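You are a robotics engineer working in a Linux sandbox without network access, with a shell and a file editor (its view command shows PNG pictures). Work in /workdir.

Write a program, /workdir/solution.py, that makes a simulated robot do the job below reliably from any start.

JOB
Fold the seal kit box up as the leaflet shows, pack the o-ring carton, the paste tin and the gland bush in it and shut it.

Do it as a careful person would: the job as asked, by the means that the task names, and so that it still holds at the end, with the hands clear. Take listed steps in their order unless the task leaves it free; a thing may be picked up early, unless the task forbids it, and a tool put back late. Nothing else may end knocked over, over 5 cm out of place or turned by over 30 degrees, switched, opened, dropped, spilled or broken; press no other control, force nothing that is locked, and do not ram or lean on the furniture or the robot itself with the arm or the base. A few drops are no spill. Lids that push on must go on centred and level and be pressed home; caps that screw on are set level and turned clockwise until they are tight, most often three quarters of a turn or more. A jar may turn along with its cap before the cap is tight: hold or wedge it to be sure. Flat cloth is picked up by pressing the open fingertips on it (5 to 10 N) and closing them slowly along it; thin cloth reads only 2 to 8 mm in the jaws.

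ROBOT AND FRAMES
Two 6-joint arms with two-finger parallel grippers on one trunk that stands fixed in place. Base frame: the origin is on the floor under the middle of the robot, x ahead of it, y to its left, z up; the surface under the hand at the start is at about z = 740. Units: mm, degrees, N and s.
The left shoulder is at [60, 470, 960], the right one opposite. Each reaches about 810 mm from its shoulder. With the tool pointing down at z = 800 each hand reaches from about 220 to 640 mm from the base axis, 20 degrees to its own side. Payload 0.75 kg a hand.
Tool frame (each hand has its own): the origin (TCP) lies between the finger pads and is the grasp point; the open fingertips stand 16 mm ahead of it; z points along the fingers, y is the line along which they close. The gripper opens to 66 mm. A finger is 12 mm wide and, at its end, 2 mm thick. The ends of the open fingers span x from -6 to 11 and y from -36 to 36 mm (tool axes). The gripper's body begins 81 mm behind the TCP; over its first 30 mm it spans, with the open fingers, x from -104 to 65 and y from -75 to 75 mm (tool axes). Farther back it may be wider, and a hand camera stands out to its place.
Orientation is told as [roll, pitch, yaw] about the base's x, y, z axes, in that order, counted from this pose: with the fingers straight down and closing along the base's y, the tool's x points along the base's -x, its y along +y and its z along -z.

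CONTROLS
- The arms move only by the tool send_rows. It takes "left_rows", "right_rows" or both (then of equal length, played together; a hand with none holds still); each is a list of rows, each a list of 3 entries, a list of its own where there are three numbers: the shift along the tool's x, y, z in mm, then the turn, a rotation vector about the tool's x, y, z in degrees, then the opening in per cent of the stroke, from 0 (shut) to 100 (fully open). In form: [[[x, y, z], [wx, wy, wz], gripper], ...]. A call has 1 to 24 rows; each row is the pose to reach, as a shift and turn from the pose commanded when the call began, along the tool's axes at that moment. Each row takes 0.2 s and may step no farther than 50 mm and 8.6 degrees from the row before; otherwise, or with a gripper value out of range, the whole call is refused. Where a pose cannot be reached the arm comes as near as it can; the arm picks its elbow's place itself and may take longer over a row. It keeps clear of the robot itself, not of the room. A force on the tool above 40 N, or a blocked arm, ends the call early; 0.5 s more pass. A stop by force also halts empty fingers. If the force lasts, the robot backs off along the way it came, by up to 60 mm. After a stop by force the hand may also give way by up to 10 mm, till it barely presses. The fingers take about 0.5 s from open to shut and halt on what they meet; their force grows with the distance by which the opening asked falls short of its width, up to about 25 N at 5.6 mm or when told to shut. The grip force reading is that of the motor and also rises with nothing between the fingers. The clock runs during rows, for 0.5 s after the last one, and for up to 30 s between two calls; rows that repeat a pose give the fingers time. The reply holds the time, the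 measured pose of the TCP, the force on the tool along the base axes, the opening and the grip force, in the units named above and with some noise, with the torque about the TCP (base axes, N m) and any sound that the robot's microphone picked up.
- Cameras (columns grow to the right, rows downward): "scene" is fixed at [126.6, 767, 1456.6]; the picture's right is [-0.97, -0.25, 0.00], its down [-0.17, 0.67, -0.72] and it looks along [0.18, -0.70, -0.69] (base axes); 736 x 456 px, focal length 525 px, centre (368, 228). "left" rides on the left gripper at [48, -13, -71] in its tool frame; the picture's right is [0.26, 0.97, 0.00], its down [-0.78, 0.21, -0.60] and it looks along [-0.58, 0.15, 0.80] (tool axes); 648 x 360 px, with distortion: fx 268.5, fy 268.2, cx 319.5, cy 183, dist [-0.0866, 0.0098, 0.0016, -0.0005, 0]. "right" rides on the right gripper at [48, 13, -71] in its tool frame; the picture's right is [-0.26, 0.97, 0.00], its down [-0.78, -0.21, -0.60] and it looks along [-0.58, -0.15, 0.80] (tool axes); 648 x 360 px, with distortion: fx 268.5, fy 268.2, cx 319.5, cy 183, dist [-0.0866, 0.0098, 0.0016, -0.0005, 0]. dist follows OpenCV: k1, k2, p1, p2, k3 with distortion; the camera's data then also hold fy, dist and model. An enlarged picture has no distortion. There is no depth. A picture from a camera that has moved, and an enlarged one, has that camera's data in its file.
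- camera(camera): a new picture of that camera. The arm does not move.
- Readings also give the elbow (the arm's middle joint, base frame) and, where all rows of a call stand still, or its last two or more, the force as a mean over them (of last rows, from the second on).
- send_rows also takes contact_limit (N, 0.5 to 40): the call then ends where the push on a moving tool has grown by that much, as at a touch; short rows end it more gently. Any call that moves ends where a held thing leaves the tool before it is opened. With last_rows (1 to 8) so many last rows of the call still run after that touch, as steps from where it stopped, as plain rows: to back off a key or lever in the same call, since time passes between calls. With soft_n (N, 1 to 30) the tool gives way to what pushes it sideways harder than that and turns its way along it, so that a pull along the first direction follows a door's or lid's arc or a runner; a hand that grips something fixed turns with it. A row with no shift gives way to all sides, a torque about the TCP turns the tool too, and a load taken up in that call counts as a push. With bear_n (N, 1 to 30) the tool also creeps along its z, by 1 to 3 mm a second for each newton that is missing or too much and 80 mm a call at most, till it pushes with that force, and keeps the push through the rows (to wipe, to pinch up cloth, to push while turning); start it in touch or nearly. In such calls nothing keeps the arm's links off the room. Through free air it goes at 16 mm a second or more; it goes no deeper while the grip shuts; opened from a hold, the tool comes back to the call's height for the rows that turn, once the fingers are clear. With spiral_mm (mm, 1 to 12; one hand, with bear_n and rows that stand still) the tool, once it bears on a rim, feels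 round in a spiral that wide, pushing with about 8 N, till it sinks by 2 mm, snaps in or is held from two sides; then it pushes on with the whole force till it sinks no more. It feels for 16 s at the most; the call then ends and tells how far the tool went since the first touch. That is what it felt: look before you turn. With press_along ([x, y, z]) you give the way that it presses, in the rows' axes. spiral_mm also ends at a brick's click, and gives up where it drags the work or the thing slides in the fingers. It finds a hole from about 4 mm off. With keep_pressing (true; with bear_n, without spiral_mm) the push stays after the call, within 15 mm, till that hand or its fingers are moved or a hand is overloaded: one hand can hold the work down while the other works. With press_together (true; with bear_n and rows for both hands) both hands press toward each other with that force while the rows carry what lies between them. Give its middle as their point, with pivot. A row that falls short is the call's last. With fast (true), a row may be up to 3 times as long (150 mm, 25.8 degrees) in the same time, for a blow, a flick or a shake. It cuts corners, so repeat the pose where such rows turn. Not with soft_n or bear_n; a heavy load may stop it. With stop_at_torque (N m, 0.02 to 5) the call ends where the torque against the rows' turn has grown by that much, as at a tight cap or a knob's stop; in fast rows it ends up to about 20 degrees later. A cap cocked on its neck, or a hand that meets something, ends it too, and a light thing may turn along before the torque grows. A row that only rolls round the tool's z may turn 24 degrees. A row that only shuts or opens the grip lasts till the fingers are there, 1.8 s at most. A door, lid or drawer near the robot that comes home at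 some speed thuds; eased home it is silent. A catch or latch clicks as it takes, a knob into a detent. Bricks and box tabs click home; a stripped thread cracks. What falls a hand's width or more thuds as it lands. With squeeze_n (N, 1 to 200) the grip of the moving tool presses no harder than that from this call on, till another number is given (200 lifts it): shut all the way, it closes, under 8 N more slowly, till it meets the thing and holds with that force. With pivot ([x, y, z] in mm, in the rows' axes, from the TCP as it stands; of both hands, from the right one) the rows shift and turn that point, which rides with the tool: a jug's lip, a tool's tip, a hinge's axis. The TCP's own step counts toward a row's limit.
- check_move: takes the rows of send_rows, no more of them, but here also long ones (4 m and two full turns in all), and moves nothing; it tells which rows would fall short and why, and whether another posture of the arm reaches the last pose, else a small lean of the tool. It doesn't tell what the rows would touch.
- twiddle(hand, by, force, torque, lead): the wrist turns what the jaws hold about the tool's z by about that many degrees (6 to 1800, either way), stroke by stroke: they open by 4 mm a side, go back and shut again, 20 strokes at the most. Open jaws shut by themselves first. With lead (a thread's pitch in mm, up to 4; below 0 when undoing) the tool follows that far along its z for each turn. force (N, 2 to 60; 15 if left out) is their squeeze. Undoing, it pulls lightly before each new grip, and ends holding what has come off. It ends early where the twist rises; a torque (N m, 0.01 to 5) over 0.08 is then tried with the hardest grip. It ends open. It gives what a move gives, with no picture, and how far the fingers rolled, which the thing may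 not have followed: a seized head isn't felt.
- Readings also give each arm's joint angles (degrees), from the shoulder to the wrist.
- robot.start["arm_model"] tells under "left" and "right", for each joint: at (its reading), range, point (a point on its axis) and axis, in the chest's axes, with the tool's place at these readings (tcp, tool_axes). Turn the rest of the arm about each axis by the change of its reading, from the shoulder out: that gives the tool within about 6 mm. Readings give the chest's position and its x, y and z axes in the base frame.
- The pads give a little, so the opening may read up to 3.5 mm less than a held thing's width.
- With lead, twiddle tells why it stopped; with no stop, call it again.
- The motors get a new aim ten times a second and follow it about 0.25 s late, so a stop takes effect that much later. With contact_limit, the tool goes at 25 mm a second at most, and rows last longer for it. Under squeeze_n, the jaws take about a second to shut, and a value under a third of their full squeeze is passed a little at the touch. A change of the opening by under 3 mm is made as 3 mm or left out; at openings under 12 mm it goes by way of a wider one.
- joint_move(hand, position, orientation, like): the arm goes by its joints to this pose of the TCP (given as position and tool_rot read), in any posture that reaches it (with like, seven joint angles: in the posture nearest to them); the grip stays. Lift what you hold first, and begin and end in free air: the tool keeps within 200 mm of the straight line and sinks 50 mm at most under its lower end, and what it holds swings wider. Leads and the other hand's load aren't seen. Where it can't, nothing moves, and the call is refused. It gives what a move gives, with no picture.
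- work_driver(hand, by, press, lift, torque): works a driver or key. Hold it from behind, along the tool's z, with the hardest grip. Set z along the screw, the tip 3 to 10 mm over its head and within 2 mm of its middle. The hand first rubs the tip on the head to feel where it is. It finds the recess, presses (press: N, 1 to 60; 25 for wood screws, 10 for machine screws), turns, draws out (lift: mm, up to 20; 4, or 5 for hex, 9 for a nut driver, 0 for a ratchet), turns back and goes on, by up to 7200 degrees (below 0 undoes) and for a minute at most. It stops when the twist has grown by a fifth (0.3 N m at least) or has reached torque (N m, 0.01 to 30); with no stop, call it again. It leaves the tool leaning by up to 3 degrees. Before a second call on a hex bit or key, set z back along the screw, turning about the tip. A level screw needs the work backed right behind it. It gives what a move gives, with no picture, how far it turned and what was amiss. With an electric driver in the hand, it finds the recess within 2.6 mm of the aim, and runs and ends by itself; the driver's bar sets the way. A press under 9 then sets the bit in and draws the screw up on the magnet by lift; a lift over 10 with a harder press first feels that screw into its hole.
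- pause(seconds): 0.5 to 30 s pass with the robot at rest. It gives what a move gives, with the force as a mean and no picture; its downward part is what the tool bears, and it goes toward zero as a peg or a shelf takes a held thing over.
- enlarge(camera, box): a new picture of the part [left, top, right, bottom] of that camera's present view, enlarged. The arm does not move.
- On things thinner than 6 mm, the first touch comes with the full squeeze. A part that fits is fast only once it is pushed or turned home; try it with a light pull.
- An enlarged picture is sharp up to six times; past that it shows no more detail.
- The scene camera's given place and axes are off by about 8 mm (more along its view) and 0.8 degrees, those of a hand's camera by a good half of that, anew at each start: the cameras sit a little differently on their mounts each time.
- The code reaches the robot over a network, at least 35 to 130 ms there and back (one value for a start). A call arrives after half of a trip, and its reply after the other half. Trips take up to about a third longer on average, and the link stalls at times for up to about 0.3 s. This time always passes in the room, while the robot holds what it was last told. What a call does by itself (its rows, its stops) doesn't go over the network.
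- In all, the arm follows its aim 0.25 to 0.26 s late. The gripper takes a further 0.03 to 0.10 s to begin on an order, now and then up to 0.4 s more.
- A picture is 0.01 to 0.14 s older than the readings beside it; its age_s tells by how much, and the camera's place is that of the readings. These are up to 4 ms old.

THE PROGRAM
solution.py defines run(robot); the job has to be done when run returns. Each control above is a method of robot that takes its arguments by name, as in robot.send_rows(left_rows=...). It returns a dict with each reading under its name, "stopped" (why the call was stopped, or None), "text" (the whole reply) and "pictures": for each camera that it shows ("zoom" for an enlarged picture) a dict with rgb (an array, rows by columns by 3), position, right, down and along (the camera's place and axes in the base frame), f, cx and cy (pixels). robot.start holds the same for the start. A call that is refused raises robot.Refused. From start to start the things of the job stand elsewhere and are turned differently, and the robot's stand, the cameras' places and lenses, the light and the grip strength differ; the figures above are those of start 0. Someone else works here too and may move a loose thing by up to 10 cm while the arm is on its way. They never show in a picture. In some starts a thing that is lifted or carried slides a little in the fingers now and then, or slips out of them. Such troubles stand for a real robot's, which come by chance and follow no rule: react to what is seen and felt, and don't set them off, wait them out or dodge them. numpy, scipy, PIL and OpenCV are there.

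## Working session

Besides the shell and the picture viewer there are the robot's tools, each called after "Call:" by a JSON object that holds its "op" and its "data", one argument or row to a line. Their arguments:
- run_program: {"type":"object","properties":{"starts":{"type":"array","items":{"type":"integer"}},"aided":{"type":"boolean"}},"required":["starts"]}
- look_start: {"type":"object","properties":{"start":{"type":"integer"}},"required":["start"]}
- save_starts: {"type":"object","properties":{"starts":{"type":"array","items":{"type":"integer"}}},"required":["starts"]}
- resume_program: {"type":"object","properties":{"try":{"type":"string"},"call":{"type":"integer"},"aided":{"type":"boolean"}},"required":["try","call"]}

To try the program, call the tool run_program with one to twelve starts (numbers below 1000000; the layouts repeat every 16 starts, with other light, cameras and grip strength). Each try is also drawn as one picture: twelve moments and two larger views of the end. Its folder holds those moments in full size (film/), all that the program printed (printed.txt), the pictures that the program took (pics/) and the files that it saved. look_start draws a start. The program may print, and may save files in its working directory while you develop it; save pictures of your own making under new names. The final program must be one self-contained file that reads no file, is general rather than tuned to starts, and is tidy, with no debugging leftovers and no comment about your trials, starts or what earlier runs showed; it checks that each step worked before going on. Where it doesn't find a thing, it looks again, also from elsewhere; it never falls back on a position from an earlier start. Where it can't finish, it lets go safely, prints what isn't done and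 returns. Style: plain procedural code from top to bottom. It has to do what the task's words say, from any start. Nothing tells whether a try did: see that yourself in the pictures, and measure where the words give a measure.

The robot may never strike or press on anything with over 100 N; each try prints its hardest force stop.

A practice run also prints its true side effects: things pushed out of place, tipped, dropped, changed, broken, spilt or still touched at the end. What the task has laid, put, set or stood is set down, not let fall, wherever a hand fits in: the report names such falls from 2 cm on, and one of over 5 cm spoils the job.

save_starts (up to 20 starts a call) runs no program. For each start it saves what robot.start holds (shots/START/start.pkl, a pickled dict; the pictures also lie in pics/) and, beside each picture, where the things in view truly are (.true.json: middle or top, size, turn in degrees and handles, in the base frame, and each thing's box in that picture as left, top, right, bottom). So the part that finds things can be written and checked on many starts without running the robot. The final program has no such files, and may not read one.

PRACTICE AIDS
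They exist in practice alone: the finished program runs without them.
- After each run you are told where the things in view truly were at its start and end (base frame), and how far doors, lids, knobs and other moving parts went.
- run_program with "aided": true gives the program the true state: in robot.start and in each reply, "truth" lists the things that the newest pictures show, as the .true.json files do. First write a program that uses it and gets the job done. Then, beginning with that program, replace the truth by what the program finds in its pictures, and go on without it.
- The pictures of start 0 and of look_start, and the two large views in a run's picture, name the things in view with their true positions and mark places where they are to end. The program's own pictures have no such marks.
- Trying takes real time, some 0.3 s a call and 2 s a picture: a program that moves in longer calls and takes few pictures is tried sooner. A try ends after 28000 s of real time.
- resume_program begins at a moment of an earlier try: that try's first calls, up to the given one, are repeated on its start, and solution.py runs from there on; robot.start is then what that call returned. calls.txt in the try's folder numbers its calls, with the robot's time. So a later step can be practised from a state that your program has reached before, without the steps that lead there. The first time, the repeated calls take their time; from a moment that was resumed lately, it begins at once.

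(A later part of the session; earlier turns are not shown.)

```bash
cd /workdir && ls dev tmp runs | head -200 && wc -l dev/[a-z]_*.py
```

```text
dev:
a_base.py
b_room.py
c_box.py
d_see.py
d_track.py
e1.py
e2.py
e3.py
e_hold.py
f_fold.py
fake.py
g_ears.py
h_front.py
i_lid.py
j_pack.py
k_job.py
kin.py
lib0.py
mk.py
plot.py
vis.py
x1.py
x10.py
x11.py
x12.py
x13.py
x14.py
x15.py
x16.py
x17.py
x18.py
x19.py
x2.py
x20.py
x21.py
x22.py
x23.py
x24.py
x25.py
x26.py
x27.py
x28.py
x29.py
x3.py
x30.py
x31.py
x32.py
x33.py
x34.py
x35.py
x36.py
x37.py
x38.py
x39.py
x4.py
x40.py
x5.py
x6.py
x7.py
x8.py
x9.py
z_dev.py

runs:
002_start5
003_start11
004_start11
005_start12
005_start8
006_start12
006_start8
007_start12
007_start8
008_start12
009_start11
010_start12
011_start12
012_start12
013_start12
014_start12
015_start12
016_start12
017_start12
018_start12
019_start12
020_start12
021_start12
022_start12
023_start12
024_start12
025_start12
026_start12
027_start12
028_start12
029_start12
030_start12
031_start12
032_start12
033_start12
034_start12
035_start12
036_start12
037_start12
038_start12
039_start12
040_start12
041_start12
042_start12
043_start12
044_start12
045_start12
046_start12
047_start12
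048_start12
049_start12
050_start12
051_start12
052_start12
053_start12
054_start12
055_start12
056_start12
057_start12
058_start12
059_start12
059_start2
059_start6
059_start7
060_start12
060_start5
061_start103
061_start5
062_start103
063_start103
064_start100
064_start103
064_start105
064_start98
065_start103
066_start103

tmp:
a.png
b.png
cal.pkl
cal1.py
cal12.pkl
cal2.pkl
cal2.py
cal3.py
cal4.py
cal5.py
cal6.pkl
cal7.pkl
cal_12_left.png
cal_12_right.png
cal_8_left.png
cal_8_right.png
dev_backup_1
dev_backup_2
fail0.pkl
fail1.pkl
fail12.pkl
fail2.pkl
fail3.pkl
fail4.pkl
fail5.pkl
fail9.pkl
fk
fm.py
fr.py
gr.py
lay.py
leaf.json
leaf0.png
leaf1.png
lg.py
lk.py
log.pkl
lv.pkl
marks.pkl
o1.txt
o2.txt
o3.txt
p.sh
q.py
rect.png
rect.py
rect2.py
reg.py
s5.py
scenes0.png
scenes1.png
scenes2.png
scenes3.png
sim.py
st.py
sv.py
sv2.py
   289 dev/a_base.py
   134 dev/b_room.py
   107 dev/c_box.py
   356 dev/d_see.py
   221 dev/d_track.py
    57 dev/e_hold.py
   286 dev/f_fold.py
    57 dev/g_ears.py
   161 dev/h_front.py
   119 dev/i_lid.py
   151 dev/j_pack.py
   115 dev/k_job.py
    98 dev/z_dev.py
  2151 total
```

```bash
cd /workdir && cat dev/a_base.py dev/b_room.py
```

```text
import re
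from itertools import islice, product

import numpy as np
import cv2
from scipy.spatial.transform import Rotation

HANDS = ("left", "right")
SIDE = {"left": -1.0, "right": 1.0}
OTHER = {"left": "right", "right": "left"}
TABLE = 740.0
UP = np.array([0, 0, 1.0])
R0 = np.diag([-1.0, 1.0, -1.0])
S = {}          # all that the program knows at the moment


class Failed(Exception):
    """A step could not be done."""


# ---------------------------------------------------------------- geometry

def unit(v):
    v = np.asarray(v, float)
    return v / np.linalg.norm(v)


def sin(a):
    return np.sin(np.radians(a))


def cos(a):
    return np.cos(np.radians(a))


def rx(a):
    return np.array([[1, 0, 0], [0, cos(a), -sin(a)], [0, sin(a), cos(a)]])


def ry(a):
    return np.array([[cos(a), 0, sin(a)], [0, 1, 0], [-sin(a), 0, cos(a)]])


def rz(a):
    return np.array([[cos(a), -sin(a), 0], [sin(a), cos(a), 0], [0, 0, 1]])


def rv(v):
    """Rotation matrix of a rotation vector in degrees."""
    return cv2.Rodrigues(np.radians(np.asarray(v, float)))[0]


def vr(R):
    return Rotation.from_matrix(R).as_rotvec(degrees=True)


def pose(p, R=np.eye(3)):
    T = np.eye(4)
    T[:3, :3], T[:3, 3] = R, p
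    return T


def inv(T):
    return pose(-T[:3, :3].T @ T[:3, 3], T[:3, :3].T)


def tf(T, P):
    return np.asarray(P, float) @ T[:3, :3].T + T[:3, 3]


def delta(x):
    return pose(x[:3], rv(x[3:6]))


def yaw_of(T):
    return np.degrees(np.arctan2(T[1, 0], T[0, 0]))


def blend(A, B, s):
    return pose(A[:3, 3] * (1 - s) + B[:3, 3] * s, A[:3, :3] @ rv(vr(A[:3, :3].T @ B[:3, :3]) * s))


def apart(A, B):
    """Distance and angle between two poses."""
    c = (np.trace(A[:3, :3].T @ B[:3, :3]) - 1) / 2
    return np.linalg.norm(A[:3, 3] - B[:3, 3]), np.degrees(np.arccos(np.clip(c, -1, 1)))


def lean(bearing, tilt, roll=0.0):
    """Tool whose wrist leans toward the bearing; at roll 0 the hand camera is on the under side."""
    return rz(bearing) @ ry(tilt) @ rz(180 + roll) @ R0


# ---------------------------------------------------------------- the arms

TOOL = np.array([[0, 0, 1.0], [0, 1, 0], [-1, 0, 0]])
UPPER, FORE, HAND = np.hypot(60, 300), 300.0, 199.8
LIMITS = np.array([[-175, 175], [-104, 70], [2, 178], [-175, 175], [-105, 126], [-175, 175.0]])
FRICTION = np.array([0.24, 0.62, 0.5, 0.2, 0.15, 0.25])     # degrees by which a joint trails its aim
SOFTNESS = np.array([0.78, 0.24, 0.255, 1.11, 0.715, 1.1])      # degrees by which it gives to 1 N m
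NONE = np.zeros(3)


def chain(h, q):
    """Tool pose, and a point and the axis of every joint."""
    s = SIDE[h]
    shoulder = np.array([60, -470 * s, 960.0])
    R1 = rz(s * q[0])
    elbow = shoulder + R1 @ ry(q[1]) @ [60, 0, 300]
    R3 = R1 @ ry(q[1] + q[2] - 90)
    wrist = elbow + R3[:, 0] * FORE
    R4 = R3 @ rx(s * q[3])
    R6 = R4 @ ry(q[4]) @ rx(s * q[5])
    points = np.array([shoulder, shoulder, elbow, wrist, wrist, wrist])
    axes = np.array([[0, 0, s], R1[:, 1], R1[:, 1], s * R3[:, 0], R4[:, 1], s * R6[:, 0]])
    base = S[h]["base"]
    return base @ pose(wrist + R6[:, 0] * HAND, R6 @ TOOL), tf(base, points), axes @ base[:3, :3].T


def fk(h, q):
    return chain(h, q)[0]


def ik(h, T, near=None):
    """Joint angles for a tool pose, with the wrist nearest to a given posture; None if out of reach."""
    s, T = SIDE[h], inv(S[h]["base"]) @ T
    d = T[:3, 3] - T[:3, 2] * HAND - [60, -470 * s, 960]
    L = np.linalg.norm(d)
    if not 100 < L < UPPER + FORE - 0.05:
        return None
    q0 = s * np.degrees(np.arctan2(d[1], d[0]))
    up = np.degrees(np.arctan2(np.hypot(d[0], d[1]), d[2]) - np.arccos((UPPER**2 + L * L - FORE**2) / (2 * UPPER * L)))
    q1 = up - np.degrees(np.arctan2(60, 300))
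    q2 = up + 180 - np.degrees(np.arccos((UPPER**2 + FORE**2 - L * L) / (2 * UPPER * FORE))) - q1
    M = (rz(s * q0) @ ry(q1 + q2 - 90)).T @ T[:3, :3] @ TOOL.T
    a, b, c = np.degrees([np.arctan2(M[1, 0], -M[2, 0]), np.arccos(np.clip(M[0, 0], -1, 1)), np.arctan2(M[0, 1], M[0, 2])])
    both = (np.array([[q0, q1, q2, s * a, b, s * c], [q0, q1, q2, s * a + 180, -b, s * c + 180]]) + 180) % 360 - 180
    if near is None:
        return both[0]
    return both[np.abs(both - near)[:, 3:5].sum(1).argmin()]


def sag(h, q):
    """Degrees by which each joint gives under the arm's own weight."""
    T, points, axes = chain(h, q)
    torque = np.zeros(6)
    for last, at, kg in ((1, points[1] + 0.65 * (points[2] - points[1]), 0.8),
                         (2, points[2] + 0.55 * (points[3] - points[2]), 0.75),
                         (5, tf(T, [-8, 0, -125]), 0.75)):
        r = at - points[:last + 1]
        torque[:last + 1] += 0.0062 * kg * (r[:, 0] * axes[:last + 1, 1] - r[:, 1] * axes[:last + 1, 0])
    return torque * SOFTNESS


def strain(h, q, push):
    """Degrees by which each joint has to be sent past its place for the fingertips to push with a force (and torque)."""
    T, points, axes = chain(h, q)
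    torque = np.cross(tf(T, [4, 0, 16]) - points, push[:3]) / 1000 + (push[3:] if len(push) > 3 else 0)
    return (torque * axes).sum(1) * SOFTNESS


def read_pose(h, reply):
    return pose(reply[h + "_position"], Rotation.from_euler("xyz", reply[h + "_tool_rot"], degrees=True).as_matrix() @ R0)


def take_readings(reply):
    for h in HANDS:
        rough = np.delete(np.array(reply[h + "_joint angles"], float), 2)
        q = ik(h, S[h]["base"] @ read_pose(h, reply), rough)
        S[h]["q"] = rough if q is None else q
        S[h]["width"] = reply[h + "_width"]
        S[h]["force"] = np.array(reply[h + "_contact_force"], float)
    S["clicks"] += sum(line.count("click") for line in reply["text"].split("\n") if line.startswith("heard"))


def here(h):
    """Where the tool truly is."""
    return fk(h, S[h]["q"] + S[h]["offset"])


def aimed(h):
    """Where the tool was last sent."""
    return fk(h, S[h]["aim"])


def begin(robot):
    S.update(robot=robot, box=pose([360, 130, TABLE]), angles=dict.fromkeys(PANELS, 0.0), items={}, picks={},
             fixtures=UNSEEN_FIXTURES, spare=0, clicks=0, clearness=0.75)
    for h in HANDS:
        picture = robot.start["pictures"][h]
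        lens = dict({k: picture[k] for k in ("f", "fy", "cx", "cy", "dist")}, size=picture["rgb"].shape[1::-1])
        S[h] = {"offset": np.zeros(6), "mount": np.zeros(6), "base": np.eye(4), "lens": lens,
                "seat": inv(read_pose(h, robot.start)) @ given_pose(picture)}
    take_readings(robot.start)
    for h in HANDS:
        rebase(h)
        S[h]["grip"] = min(100.0, S[h]["width"] / 0.66)


def rebase(h):
    """Work out the pose that the motors were told from the pose where the free arm has come to rest."""
    arm = S[h]
    arm.update(told=fk(h, arm["q"] - sag(h, arm["q"])), aim=arm["q"] + arm["offset"], drag=np.zeros(6), past=np.zeros(6),
               push=NONE, trim=NONE, unsure=False)


def follow(targets, resume, **options):
    """Send the motors through poses and openings. A stop makes the robot forget what it was told."""
    steps = {h: [(S[h]["told"], None)] for h in targets}
    for i in range(max(map(len, targets.values()))):
        now = {h: t[min(i, len(t) - 1)] for h, t in targets.items()}
        parts = int((np.array([apart(steps[h][-1][0], now[h][0]) for h in now]) / [45, 8.4]).max()) + 1
        for h, (T, grip) in now.items():
            steps[h] += [(blend(steps[h][-1][0], T, (k + 1) / parts), grip) for k in range(parts)]
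    for first in range(0, len(steps[h]) - 1, 24):
        rows = {}
        for h in steps:
            start = inv(steps[h][first][0])
            moves = [(start @ T, grip) for T, grip in steps[h][first + 1:first + 25]]
            rows[h + "_rows"] = [[T[:3, 3].tolist(), vr(T[:3, :3]).tolist(), min(float(grip), 100.0)] for T, grip in moves]
            S[h]["told"] = steps[h][first + len(moves)][0]
        reply = S["robot"].send_rows(**rows, **options)
        take_readings(reply)
        if reply["stopped"]:
            note("stopped:", reply["stopped"])
            row = re.search(r"row (\d+)", reply["stopped"])
            rest = {h: steps[h][first + int(row[1]):] if row and h in steps else [(S[h]["told"], S[h]["grip"])] for h in HANDS}
            again = resume > 0 and row and "left the tool" in reply["stopped"]
            for h in HANDS:
                arm, touching = S[h], np.any(S[h]["push"])
                if not again:
                    rebase(h)
                arm.update(told=fk(h, arm["q"] - (0.3 if touching else 1) * sag(h, arm["q"])), unsure=True)
            return bool(again) and follow(rest, resume - 1, **options)
    return True


def play(paths, resume=3, **options):
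    """Run rows, given for each hand as (true joint angles, opening, push); sag and friction are made up for."""
    targets = {h: [] for h in paths}
    for h, path in paths.items():
        arm = S[h]
        for q, grip, push in path:
            past = strain(h, q, push)
            arm["drag"] = np.clip(arm["drag"] + (q + past - arm["aim"] - arm["past"]) / (0.3 * FRICTION), -1, 1)
            arm.update(aim=q, grip=grip, push=push, past=past)
            targets[h].append((pose(arm["trim"]) @ fk(h, q + past - arm["offset"] - sag(h, q) + FRICTION * arm["drag"]), grip))
    return follow(targets, resume, **options)


def through(h, poses, grip=None, step=12.0, start=None, push=NONE):
    """Rows along straight lines through the poses."""
    grip = S[h]["grip"] if grip is None else grip
    q = S[h]["aim"] if start is None else start
    A, rows = fk(h, q), []
    for B in poses:
        far, turn = apart(A, B)
        n = int(max(1, np.ceil(far / step), np.ceil(turn / 5.5)))
        for i in range(n):
            q = ik(h, blend(A, B, (i + 1) / n), q)
            if q is None:
                raise Failed(f"the {h} hand cannot reach where it has to go")
            rows.append((q, grip, np.asarray(push, float)))
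        A = B
    return rows


def swing(h, postures, grip=None):
    """Rows along straight lines in joint space through the postures."""
    grip = S[h]["grip"] if grip is None else grip
    a, rows = S[h]["aim"], []
    for b in postures:
        Ts = [fk(h, a + (b - a) * s) for s in np.linspace(0, 1, 13)]
        most = max(max(far / 32, turn / 6.3) for far, turn in map(apart, Ts, Ts[1:]))
        n = int(max(1, np.ceil(12 * most)))
        rows += [(a + (b - a) * (i + 1) / n, grip, NONE) for i in range(n)]
        a = b
    return rows


def settle(h):
    """Make up, till the next move through free air, for what the free hand has come to rest off its aim."""
    arm, target = S[h], S[h]["aim"]
    for within in (2.0, 3.0, 3.0):
        miss = here(h)[:3, 3] - fk(h, target)[:3, 3]
        if np.linalg.norm(miss) < within:
            return
        arm.update(trim=arm["trim"] - 0.85 * miss, aim=(target + arm["q"] + arm["offset"]) / 2)
        play({h: [(target, arm["grip"], NONE)] * 3})


# ---------------------------------------------------------------- keeping clear

def block(lo, hi, T=np.eye(4), spacing=30.0):
    """A cuboid: the inverse of its pose, its half sizes and points along its edges."""
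    lo, hi = np.minimum(lo, hi).astype(float), np.maximum(lo, hi).astype(float)
    ticks = [np.linspace(a, b, int(np.ceil((b - a) / spacing)) + 1) for a, b in zip(lo, hi)]
    grid = np.stack(np.meshgrid(*ticks), -1).reshape(-1, 3)
    edge = ((grid == lo) | (grid == hi)).sum(1) >= 2
    return inv(T @ pose((lo + hi) / 2))[None], (hi - lo)[None] / 2, tf(T, grid[edge])


def join(*shapes):
    return tuple(np.concatenate(part) for part in zip(*shapes))


def moved(T, shape):
    return shape[0] @ inv(T), shape[1], tf(T, shape[2])


def distance(points, shape):
    """Least distance of the points from the shape; below zero if one lies inside."""
    d = np.abs(points @ shape[0][:, :3, :3].transpose(0, 2, 1) + shape[0][:, None, :3, 3]) - shape[1][:, None]
    deepest = np.maximum(np.maximum(d[..., 0], d[..., 1]), d[..., 2]).min()
    d = np.maximum(d, 0)
    return deepest if deepest < 0 else np.sqrt(np.einsum("ijk,ijk->ij", d, d).min())


def gap(a, b):
    return min(distance(a[2], b), distance(b[2], a))


PALM = join(block([-20, -77, -100], [28, 77, -73]), block([-33, -33, -135], [33, 33, -100]),
            block([-107, -27, -141], [-33, 27, -103]), block([28, -25, -92], [70, 25, -70]),
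            block([-42, -42, -240], [42, 42, -135], spacing=55))
FINGER = join(block([-24, 0, -73], [32, 27, -40]), block([-13, 0, -40], [22, 20, -15]),
              block([-5, 0, -15], [14, 11, 3]), block([-1, 0, 3], [10, 5, 16]))
FOREARM = block([30, -38, -38], [300, 38, 38], spacing=45)
PLATFORM = block([-300, -700, 700], [170, 700, 833], spacing=2000)
UNSEEN_FIXTURES = [(block([0, -300, 0], [300, 600, 330], pose([450, 0, TABLE], ry(20)), 2000), 25),
                   (block([330, -700, TABLE], [650, -180, 900], spacing=2000), 25),
                   (block([0, -700, 700], [900, 700, 780], spacing=2000), 25)]


def fingers(width):
    return moved(pose([0, width / 2, 0]), FINGER), moved(pose([9, -width / 2, 0], rz(180)), FINGER)


def hand_shape(width):
    return join(PALM, *fingers(width))


def arm_shape(h, q, hand):
    T, points, axes = chain(h, q)
    along = unit(points[3] - points[2])
    forearm = pose(points[2], np.column_stack([along, axes[2], np.cross(along, axes[2])]))
    return join(moved(T, hand), moved(forearm, FOREARM))


def other_arm(h):
    o = OTHER[h]
    return arm_shape(o, S[o]["aim"], hand_shape(S[o]["width"]))


def joint_room(h, q):
    """Degrees left to the nearest end of a joint, to a straight wrist or to a straight elbow."""
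    q = q - S[h]["offset"]
    return min((q - LIMITS[:, 0]).min(), (LIMITS[:, 1] - q).min(), q[4] - 10, q[2] - 18)


def room(h, q, hand, things=(), spare=0):
    """Millimetres by which an arm keeps clear of the robot, the furniture and other things, beyond a margin."""
    arm = arm_shape(h, q, hand)
    as_read = tf(fk(h, q - S[h]["offset"]), hand[2])
    least = min(distance(as_read, PLATFORM) - 8, distance(arm[2], PLATFORM) - 5, *(gap(arm, s) - m for s, m in S["fixtures"]))
    return min(least - spare, arm[2][:len(PALM[2]), 2].min() - TABLE - 10, *(gap(arm, s) - m for s, m in things))


def postures(h, poses, width, things=(), spare=None):
    """Joint angles for a run of poses; None if one is out of reach or not clear."""
    qs, spare = [ik(h, T) for T in poses], S["spare"] if spare is None else spare
    if any(q is None or joint_room(h, q) < 3 + spare for q in qs) or any(np.abs(a - b).max() > 120 for a, b in zip(qs, qs[1:])):
        return None
    hand = hand_shape(width)
    return qs if all(room(h, q, hand, things, spare) >= 0 for q in qs) else None


def route(h, goal, hand, things):
    """Postures by which the arm gets to the goal without touching anything."""
    start = S[h]["aim"]
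    ends = [min(0.0, room(h, q, hand, things)) - 1.5 for q in (start, goal)]

    def free(a, b):
        n = int(np.abs((b - a) * [8, 8, 7, 3, 4, 2]).max() / 14) + 2
        least = min(ends[0] if a is start else 0, ends[1] if b is goal else 0)
        order = sorted(np.arange(1, n) / n, key=lambda s: (s * 4) % 1)
        return all(room(h, a + (b - a) * s, hand, things) >= least for s in order)

    def ways_out(q):
        T = fk(h, q)
        toward = unit(np.r_[[60, -470 * SIDE[h]] - T[:2, 3], 0])
        shifts = [d * v for d in (35, 70, 120, 180) for v in ([0, 0, 1.0], -T[:3, 2], [0, 0, 1] + 0.6 * toward) @ np.eye(3)]
        found = [ik(h, pose(shift) @ T) for shift in shifts]
        return [w for w in found if w is not None and joint_room(h, w) > 2 and room(h, w, hand, things) >= 0]

    if free(start, goal):
        return [goal]
    outs = [start] + [w for w in ways_out(start) if free(start, w)]
    ins = [goal] + [w for w in ways_out(goal) if free(w, goal)]
    for _, a, b in sorted(((i + j, a, b) for i, a in enumerate(outs) for j, b in enumerate(ins)), key=lambda t: t[0])[1:]:
        if free(a, b):
            return [w for w in (a, b) if w is not start and w is not goal] + [goal]
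    rng = np.random.default_rng(0)
    for _ in range(150):
        a, b = outs[rng.integers(len(outs))], ins[rng.integers(len(ins))]
        via = (a + b) / 2 + [0, -15, -15, 0, 0, 0] + rng.normal(0, [15, 15, 20, 20, 20, 30])
        if joint_room(h, via) > 2 and room(h, via, hand, things) >= 0 and free(a, via) and free(via, b):
            return [w for w in (a, via, b) if w is not start and w is not goal] + [goal]
    raise Failed(f"the {h} hand finds no free way")


def go(h, goal, grip=None, things=None):
    """Move an arm through free air to a posture."""
    grip = S[h]["grip"] if grip is None else grip
    things = surroundings(h) if things is None else things
    way = route(h, goal, hand_shape(max(S[h]["width"], grip * 0.66)), things)
    S[h]["trim"] = NONE
    if not play({h: swing(h, way, grip) + [(goal, grip, NONE)] * 2}):
        raise Failed(f"the {h} hand met something on its way")
    if S[h]["unsure"]:
        arm = S[h]
        arm.update(told=fk(h, arm["q"] - sag(h, arm["q"]) + FRICTION * arm["drag"]), aim=arm["q"] + arm["offset"], unsure=False)
        play({h: swing(h, [goal])})
```

```bash
cd /workdir && cat dev/c_box.py dev/e_hold.py dev/f_fold.py
```

```text
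# ---------------------------------------------------------------- the box
# Its frame: the middle of the floor's under side; x (u) away from the robot, y (v) toward the lid.

def both_halves(half):
    return half + [(-u, v) for u, v in half[::-1]]


def make_panels():
    """For each panel: the panel that it hangs on, a point and the axis of its crease, and its outline."""
    panels = {"floor": (None, (0, 0), (1, 0), both_halves([(86.5, -81.5), (86.5, 81.6)])),
              "front": ("floor", (0, -81.5), (-1, 0), both_halves([(88.4, -132.5), (88.4, -85), (86.5, -81.5)])),
              "top": ("front", (0, -132.5), (-1, 0), both_halves([(83.8, -139.4), (84, -132.5)])),
              "inner": ("top", (0, -139.4), (-1, 0), both_halves([(29.5, -190.6), (33, -193.7), (63, -193.7), (66, -190.6), (80.2, -190.6), (83.8, -139.4)])),
              "back": ("floor", (0, 81.6), (1, 0), both_halves([(86.3, 81.6), (86.3, 132.4)])),
              "lid": ("back", (0, 132.4), (1, 0), both_halves([(82.3, 132.4), (82.3, 286)])),
              "flap": ("lid", (0, 286), (1, 0), both_halves([(76.9, 286), (65.4, 328.8)]))}
    for name, s in (("far", 1), ("near", -1)):
        for key, parent, point, axis, outline in (
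                (name, "floor", (86.5 * s, 0), (0, -s), [(86.5, -79.5), (137.5, -79.5), (137.5, 79.5), (86.5, 79.5)]),
                (name + " front ear", name, (0, -78.3), (-1, 0), [(89.7, -140), (125.2, -140), (135.6, -119.5), (135.6, -78.3), (89.7, -78.3)]),
                (name + " back ear", name, (0, 78.3), (1, 0), [(89.7, 78.3), (135.5, 78.3), (135.5, 116.5), (125.2, 136.6), (89.7, 136.6)]),
                (name + " wing", "lid", (81.6 * s, 0), (0, -s),
                 [(81.6, 139.4), (91, 141), (98.6, 146.2), (107, 155), (115, 168), (124.6, 186.4), (124.6, 262.2), (81.6, 280)])):
            panels[key] = (parent, point, axis, [(s * u, v) for u, v in outline[::s]])
    return panels


PANELS = make_panels()
STRIP = ("front", "top", "inner")
FRONT_EARS = ("far front ear", "near front ear")
LOCKED = (*STRIP, *FRONT_EARS, "far", "near")       # the panels that the rolled front wall holds square
CARD = 3.0
ITEMS = {"o-ring carton": (70, 50, 20), "paste tin": (47, 47, 19), "gland bush": (42, 42, 20)}
SLABS = {k: block([*np.min(p[3], 0), 0], [*np.max(p[3], 0), CARD]) for k, p in PANELS.items()}


def panel_poses(box, angles):
    poses = {None: box}
    for key, (parent, point, axis, _) in PANELS.items():
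        R, p = rv(np.r_[axis, 0] * angles.get(key, 0.0)), np.r_[point, CARD / 2]
        poses[key] = poses[parent] @ pose(p - R @ p, R)
    return poses


def box_shape(without=(), standing=False):
    """The box as it stands now; with standing, only the panels that rise from the table."""
    poses = panel_poses(S["box"], S["angles"])
    slabs = [moved(poses[k], SLABS[k]) for k in PANELS if not k.startswith(tuple(without))]
    slabs = [s for s in slabs if not standing or s[2][:, 2].max() > TABLE + 12]
    return [join(*slabs)] if slabs else []


def rocked(box, angle):
    """Pose of the floor after it has been turned up about the back wall's crease."""
    return box @ inv(panel_poses(np.eye(4), {"back": angle})["back"])


def floor_tilt():
    return np.degrees(np.arctan2(-S["box"][2, 1], S["box"][2, 2]))


def footing():
    """Where the floor lies, or would lie if the tray were let down."""
    return rocked(S["box"], -floor_tilt())


def is_rolled(angles):
    """Whether the front wall stands with its inner wall rolled over the ears."""
    return angles["front"] > 80 and angles["top"] + angles["inner"] > 165


def in_tray(T):
    return (np.abs(tf(inv(S["box"]), T[:3, 3])[:2]) < 80).all() and is_rolled(S["angles"])


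def shift_box(box):
    """Take the box, with what lies in it, to be at another pose."""
    S["items"] = {name: box @ inv(S["box"]) @ T if in_tray(T) else T for name, T in S["items"].items()}
    S["box"] = box


def item_shape(name):
    x, y, z = np.array(ITEMS[name]) / [2, 2, 1]
    if x != y:
        return block([-x, -y, 0], [x, y, z], spacing=12)
    return join(*(block([-0.93 * x, -0.39 * y, 0], [0.93 * x, 0.39 * y, z], pose(NONE, rz(a))) for a in (0, 45, 90, 135)))


ITEM_SHAPES = {name: item_shape(name) for name in ITEMS}


def item_shapes(without=None, loose=False):
    """The things to pack; with loose, only those outside the tray."""
    shapes = [moved(T, ITEM_SHAPES[name]) for name, T in S["items"].items() if name != without and not (loose and in_tray(T))]
    return [join(*shapes)] if shapes else []


def surroundings(h):
    """All that a hand has to keep clear of on its way, with a margin for each."""
    return [(other_arm(h), 20)] + [(s, 10) for s in box_shape() + item_shapes()]


def neighbours(without=()):
    """All that a hand has to keep clear of while it works on some panels."""
    return [(s, 2) for s in box_shape(without, True)] + [(s, 4) for s in item_shapes()]


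# ---------------------------------------------------------------- fingertips

TIP = np.array([4.5, 0, 17.0])
PARKED = {"left": np.array([20, -12, 100, 0, 92, 20.0]), "right": np.array([20, -12, 100, 0, 92, 20.0])}


def tip_at(point, R):
    return pose(point - R @ TIP, R)


def raised(T, by):
    return pose(UP * by) @ T


def homeward(h, point):
    """Bearing from a point to a hand's shoulder."""
    return np.degrees(np.arctan2(-470 * SIDE[h] - point[1], 60 - point[0]))


def swept(h, qs, width):
    hand = hand_shape(width)
    return [(arm_shape(h, q, hand), 12) for q in qs]


def plan_holder(h, spots, things):
    """Postures above and on the card, for holding it down on the table with both fingertips."""
    things = [(s, 3) for s in box_shape(standing=True) + item_shapes()] + things
    for tilt in (20, 30, 38):
        for spot in spots:
            point = tf(S["box"], [*spot, CARD + 1.3 + 5 * sin(tilt)])
            for swing in (0, 25, -25, 50, -50):
                for roll in (0, 180):
                    T = tip_at(point, lean(homeward(h, point) + swing, tilt, roll))
                    qs = postures(h, [T, T @ pose([0, 0, -35])], 40, things)
                    if qs:
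                        return qs[::-1]
    return None


def hold_down(h, qs, force=22.0):
    go(h, qs[0], 40 / 0.66)
    settle(h)
    rows = through(h, [fk(h, qs[1])], step=8)
    play({h: rows + [(qs[1], S[h]["grip"], -UP * f) for f in np.linspace(3, force, 4)]})


def lift_off(h):
    T = aimed(h)
    play({h: [(S[h]["aim"], S[h]["grip"], S[h]["push"] * k) for k in (0.6, 0.2)] + through(h, [T @ pose([0, 0, -35])])})


def park(h):
    """Take a hand out of the other one's way."""
    if np.abs(S[h]["aim"] - PARKED[h]).max() > 1:
        go(h, PARKED[h])


# ---------------------------------------------------------------- folding a flap with one hand

# For each flap: its width, and places along its crease where the fingers can take it.
FLAPS = {"far": (51, (10, 35, -15, 60, -40, -62)), "near": (51, (10, 35, -15, 60, -40, -62)),
         "far wing": (43, (222, 202, 246)), "near wing": (43, (222, 202, 246)),
         "flap": (42.8, (0, 25, -25, 48, -48)), "inner": (51.2, (0, -18, 18, -73, 73))}
KEEPS = 0.6         # share of its deepest fold that a crease keeps after it has been held there
SKIN = 2.3          # height over a surface at which a fingertip's model point lies when the finger touches


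def crease_frame(key, spot):
    """On the table under a crease; x points along the flat flap, z up."""
    parent, point, axis, _ = PANELS[key]
    base = panel_poses(S["box"], S["angles"])["lid"] if parent == "lid" else S["box"]
    return base @ pose([*(point + np.abs(axis) * spot), 0], rz(np.degrees(np.arctan2(axis[0], -axis[1]))))


def jaw(K, point, tilt, hold, finger, width, depth=0.0):
    """Pose astride a crease, tilted inward, with the outer (1) or inner (-1) pad at a point, depth over its tip."""
    side, cant = hold
    R = ry(-tilt) @ rx(cant) @ lean(0, 0, 90 * side)
    low = 4.5 + 4.5 * np.clip(cant / 12, -1, 1) * -side
    return K @ pose(point - R @ [low, finger * side * width / 2, 16 - depth], R)


def pad_push(T, force, hold, finger, width):
    """The push of one fingertip, as a force and a torque between the two."""
    return np.r_[force, np.cross(T[:3, :3] @ [0, finger * hold[0] * width / 2, 0], force) / 1000]


def choose_hold(key, poses, width, suits=lambda h, K, qs: True):
    """The first hand, place and way of holding with which all the poses are in reach and clear."""
    yielding = (key, *FRONT_EARS) if key == "inner" else (key,)
    things = neighbours(yielding)
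    for cant in (0, 14, -14, 26, -26):
        for h in HANDS:
            for spot in FLAPS[key][1]:
                K = crease_frame(key, spot)
                for hold in ((1, cant), (-1, cant)):
                    qs = postures(h, poses(K, hold), width, things)
                    if qs and suits(h, K, qs):
                        return h, K, hold, qs
    return None


def on_bench(h, K, qs):
    """Whether the card can be pressed down at a place."""
    return K[0, 3] > 235 + S["spare"] and K[1, 3] < S["left end"] - 10 - S["spare"]


def plan_stroke(key):
    width = FLAPS[key][0] + 10.5

    def poses(K, hold):
        return [jaw(K, [-3.5, 0, z], t, (hold[0], hold[1] * max(t, 0) / 45), -1, width)
                for z, t in ((32, -3), (5, -3), (5, 9), (5, 21), (5, 33), (5, 45), (36, 45))]
    return choose_hold(key, poses, width, on_bench)


def edge_stroke(key):
    """Lift a flat flap: one fingertip holds the card down at the crease, the other takes the edge up by friction.

    Tells whether the edge stayed on the finger to the end."""
    h, K, hold, qs = with_room(lambda: plan_stroke(key))
    span = FLAPS[key][0] + 3.5
    wide, loose = span + 7, span - 16

    def row(tilt, width, opening, force, z=CARD + SKIN):
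        inside = np.interp(tilt, [10, 25], [3.5, 0.5])
        T = jaw(K, [-inside, 0, z], tilt, (hold[0], hold[1] * max(tilt, 0) / 45), -1, width)
        return ik(h, T), opening / 0.66, pad_push(T, np.array([0, 0, -force]), hold, -1, width)

    park(OTHER[h])
    go(h, qs[0], wide / 0.66)
    play({h: [row(-3, wide, wide, 0, z) for z in (22, 13, 13)]})
    settle(h)
    play({h: [row(-3, wide, wide, f, z) for f, z in ((0, 9), (2, 5.3), (8, 5.3), (18, 5.3))]})
    play({h: [row(-3, w, loose, 18) for w in np.linspace(wide, span, 5)] + [row(-3, span, loose, 18)] * 2}, squeeze_n=12)
    note("caught", S[h]["width"], "of", span, tr(), "hand", vr((inv(aimed(h)) @ here(h))[:3, :3]), (inv(K) @ here(h))[:3, 3] - (inv(K) @ aimed(h))[:3, 3])
    play({h: [row(t, np.interp(t, [10, 25], [span, span - 6]), loose, np.interp(t, [15, 35], [18, 10]))
          for t in np.linspace(-3, 45, 15)[1:]]}, squeeze_n=12)
    lifted, held = S[h]["width"] > loose + 3, max(S[h]["width"], span - 9)
    note(key, h, hold, "stroke: width", S[h]["width"], lifted, tr())
    play({h: [row(45, held + w, held + 9, 6) for w in (0, 2, 6, 9)] + [row(45, held + 9, held + 9, 0, z) for z in (9, 20, 36)]})
    return lifted


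def pinch_pose(K, key, hold, angle, tilt, depth, width):
    """Pose with the outer pad on the edge of a flap that stands at an angle."""
    return jaw(K, ry(-angle) @ [FLAPS[key][0], 0, -1.5] + [0, 0, 1.5], tilt, hold, 1, width, depth)


def plan_pinch(key, turn_to=None, suits=on_bench):
    """How to get the fingers round a flap's edge, and, if asked, to turn it over from there."""
    angle = S["angles"][key]
    tilt = max(-9.0, angle - 90) if angle > 30 or turn_to else -9.0
    depth = min(14.0, (FLAPS[key][0] * sin(angle) - 3.5) / cos(tilt) - 1)
    slack = 3 + depth * np.tan(np.radians(90 - angle + tilt))

    def poses(K, hold):
        T = pinch_pose(K, key, hold, angle, tilt, depth, slack)
        turned = [pinch_pose(K, key, hold, a, a - 90, depth, 3) for a in np.linspace(85, turn_to or 85, 5)]
        return [T @ pose([0, 0, -30]), T] + (turned if turn_to else [])
    found = choose_hold(key, poses, slack + 16, suits)
    return found and (*found, tilt, depth, slack)


def pinch(key, plan):
    """Take a flap by its faces; as the fingers shut, it comes upright between them."""
    h, K, hold, qs, tilt, depth, slack = plan
    angle, T = S["angles"][key], fk(h, qs[1])
    park(OTHER[h])
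    go(h, qs[0], (slack + 16) / 0.66)
    play({h: through(h, [T @ pose([0, 0, -depth - 6])], step=8)})
    settle(h)
    play({h: through(h, [T], step=6)})
    rows = [(qs[1], max(0, slack - 4) / 0.66, NONE)] * 2
    for a in np.arange(angle + 7, 90 + tilt + 7, 7):
        a = min(a, 90 + tilt)
        width = 3 + depth * np.tan(np.radians(90 - a + tilt))
        T = pose([0, 0, 1.5]) @ pinch_pose(K, key, hold, a, tilt, depth, width)
        rows.append((ik(h, T), max(0, width - 10) / 0.66, NONE))
    play({h: rows + [(rows[-1][0], 0, NONE)] * 3}, squeeze_n=200)
    note(key, "pinch: width", S[h]["width"], "depth", round(depth), tr())
    return h, K, hold, 90 + tilt, depth


def let_go(h, opening=30.0, back=35.0):
    T = aimed(h)
    play({h: [(S[h]["aim"], opening / 0.66, NONE)] * 4 + through(h, [T @ pose([0, 0, -back])], opening / 0.66)})


def overfold(key, peak):
    """Turn a flap over in the fingers, press it on down till its crease sets, and ease it back."""
    start_crease(key)
    h, K, hold, angle, depth = pinch(key, with_room(lambda: plan_pinch(key, 133)))
    thin = S[h]["width"]

    def turn(a, b):
        poses = [pose([0, 0, 1]) @ pinch_pose(K, key, hold, c, c - 90, depth, 3) for c in np.linspace(a, b, 10)[1:]]
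        return [(ik(h, T), 0, NONE) for T in poses]

    def press(a, force):
        tilt = np.interp(a, [133, 147, 165], [43, 39, 33])
        point = ry(-a) @ [FLAPS[key][0] - depth, 0, -1.5] + [0, 0, 1.5]
        return ik(h, jaw(K, point, tilt, hold, 1, 3 + depth * sin(a - 90 - tilt))), 0, -UP * force

    def short_at(force):
        play({h: [press(peak, force)] * 2}, squeeze_n=10)
        along = (inv(K) @ here(h))[:3, 2]
        short = peak - 90 - np.degrees(np.arctan2(along[0], -along[2]) + np.arctan2(S[h]["width"] - thin + 0.5, depth))
        note("pressed", round(force, 1), S[h]["width"], round(peak - short, 1), S[h]["force"], tr())
        return short

    if 0.8 < thin < 9:
        play({h: turn(angle, 133) + [press(135, 5), press(136, 10)]})
        force = next((f for f in (16, 19, 22, 25) if short_at(f) < 1.5), 27) - 5
        for seconds in (1, 2.5, 2.5, 2.5, 2.5, 2.5):
            take_readings(S["robot"].pause(seconds=seconds))
            force = max(2, force + np.clip(2 * short_at(force) - 1, -8, 0.5))
        for row in (press(142, force / 2), press(137, 1), turn(134, 133)[-1]):
            play({h: [row] * 2})
        play({h: turn(133, 93)}, squeeze_n=200)
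        S["angles"].update({k: -13.0 for k in family(key)}, **{key: KEEPS * peak})
    let_go(h)


def start_crease(key):
    """Stroke a flat flap up till a finger can get under it."""
    for _ in range(8):
        angle = sum(S["angles"][k] for k in (STRIP if key == "inner" else (key,)))
        if angle > 16.5:
            return
        if not edge_stroke(key) and angle < 6 and key != "inner":
            edge_stroke(key)
        look(key)
    raise Failed(f"the {key} panel does not come up")


def fold(key, bend, peak, least):
    """Bend a panel far past its place, if need be more than once, till it stays there by itself."""
    for attempt in range(5):
        short = least - 1.5 * max(0, attempt - 1) - S["angles"][key]
        if short <= 0:
            return
        if attempt < 4:
            peak = min(160, peak + 5 * (short < 8))
            bend(key, peak)
            look(key)
    raise Failed(f"the {key} panel does not stay up")


# ---------------------------------------------------------------- moving the box to where the hands can work

def slides(target, count):
    """The moves, step by step, that take the box to a new place on the bench."""
    start = footing()
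    return [blend(start, target, (i + 1) / count) @ inv(start) for i in range(count)]


def way_is_clear(target):
    """Whether the box can slide to a place without touching anything."""
    things = [(s, 14) for s in item_shapes(loose=True)] + S["fixtures"]
    whole = box_shape()[0]
    standing = whole[2][whole[2][:, 2] > TABLE + 12]

    def clear(M):
        return np.array([gap(moved(M, whole), s) - m for s, m in things] + [tf(M, whole[2])[:, 0].min() - 110, tf(M, standing)[:, 0].min(initial=999) - 185])
    moves, least = slides(target, 10), np.minimum(clear(np.eye(4)) - 1.5, 0)
    return (clear(moves[-1]) >= 0).all() and all((clear(M) >= least).all() for M in moves[:-1])


def plan_drag(target):
    """A wall by which a hand can take the box to a new place; if none stands yet, a spot to press on."""
    def goes_along(h, q, width):
        T, moves = fk(h, q), slides(target, 4)
        return postures(h, [M @ T for M in moves] + [moves[-1] @ T @ pose([0, 0, -35])], width, [(s, 4) for s in item_shapes(loose=True)])

    walls = [k for k in (("far wing", "near wing") if floor_tilt() > 5 else ()) + ("far", "near") if 72 < S["angles"][k] < 105]
    for key in walls:
        plan = plan_pinch(key, None, lambda h, K, qs: goes_along(h, qs[1], 30))
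        if plan:
            return key, plan
    for h in () if walls else HANDS:
        qs = plan_holder(h, [(0, 60), (-40, 60), (0, 20)], [])
        if qs and goes_along(h, qs[1], 40):
            return "floor", (h, qs)
    return None


def drag(target, key, plan):
    note("drag to", target[:2, 3], round(yaw_of(target)), "by", key, plan[0])
    h, (far, turn) = plan[0], apart(footing(), target)
    moves = slides(target, int(max(far / 10, turn / 3)) + 1)
    if key == "floor":
        park(OTHER[h])
        hold_down(*plan, 8)
        play({h: through(h, [M @ aimed(h) for M in moves], push=-8 * UP)})
        shift_box(moves[-1] @ S["box"])
        lift_off(h)
    else:
        pinch(key, plan)
        if 0.8 < S[h]["width"] < 9:
            play({h: through(h, [M @ raised(aimed(h), 1) for M in moves])})
            shift_box(moves[-1] @ S["box"])
        let_go(h)
    look(key)


def find_place(plan, wish, most):
    """The place nearest to the wished one to which the box can be dragged and at which a step can be planned."""
    start, now, tries = S["box"], footing(), 0
    grid = np.stack(np.meshgrid(np.arange(-150, 151, 15), np.arange(-220, 221, 20), np.arange(-42, 43, 6)), -1).reshape(-1, 3)
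    places = grid[np.linalg.norm(grid * [1, 1, 3], axis=1).argsort()] + wish
    for x, y, yaw in places[(np.abs(places - [370, 110, 5]) < [100, 170, 40]).all(1)]:
        target = pose([x, y, TABLE], rz(yaw))
        if tries < most and way_is_clear(target):
            tries, S["spare"] = tries + 1, 4
            shift_box(target @ inv(now) @ start)
            found = plan()
            shift_box(start)
            S["spare"] = 0
            found = found and plan_drag(target)
            if found:
                return target, *found
    return None


def with_room(plan, near=None, tries=250):
    """The plan for a step; first the box is moved, if there is no such plan where it lies or a better place is wished."""
    wish = S.pop("wish", None)
    for _ in range(8):
        found, now = plan(), footing()
        if found and wish is None:
            return found
        place = find_place(plan, wish or near or [*now[:2, 3], yaw_of(now)], tries)
        if found and (not place or (np.array(apart(now, place[0])) < [25, 6]).all()):
            return found
        if place:
            drag(*place)
        elif not put_aside():
            break
        wish = None
    raise Failed("there is no place on the bench where the hands can do the next step")
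```

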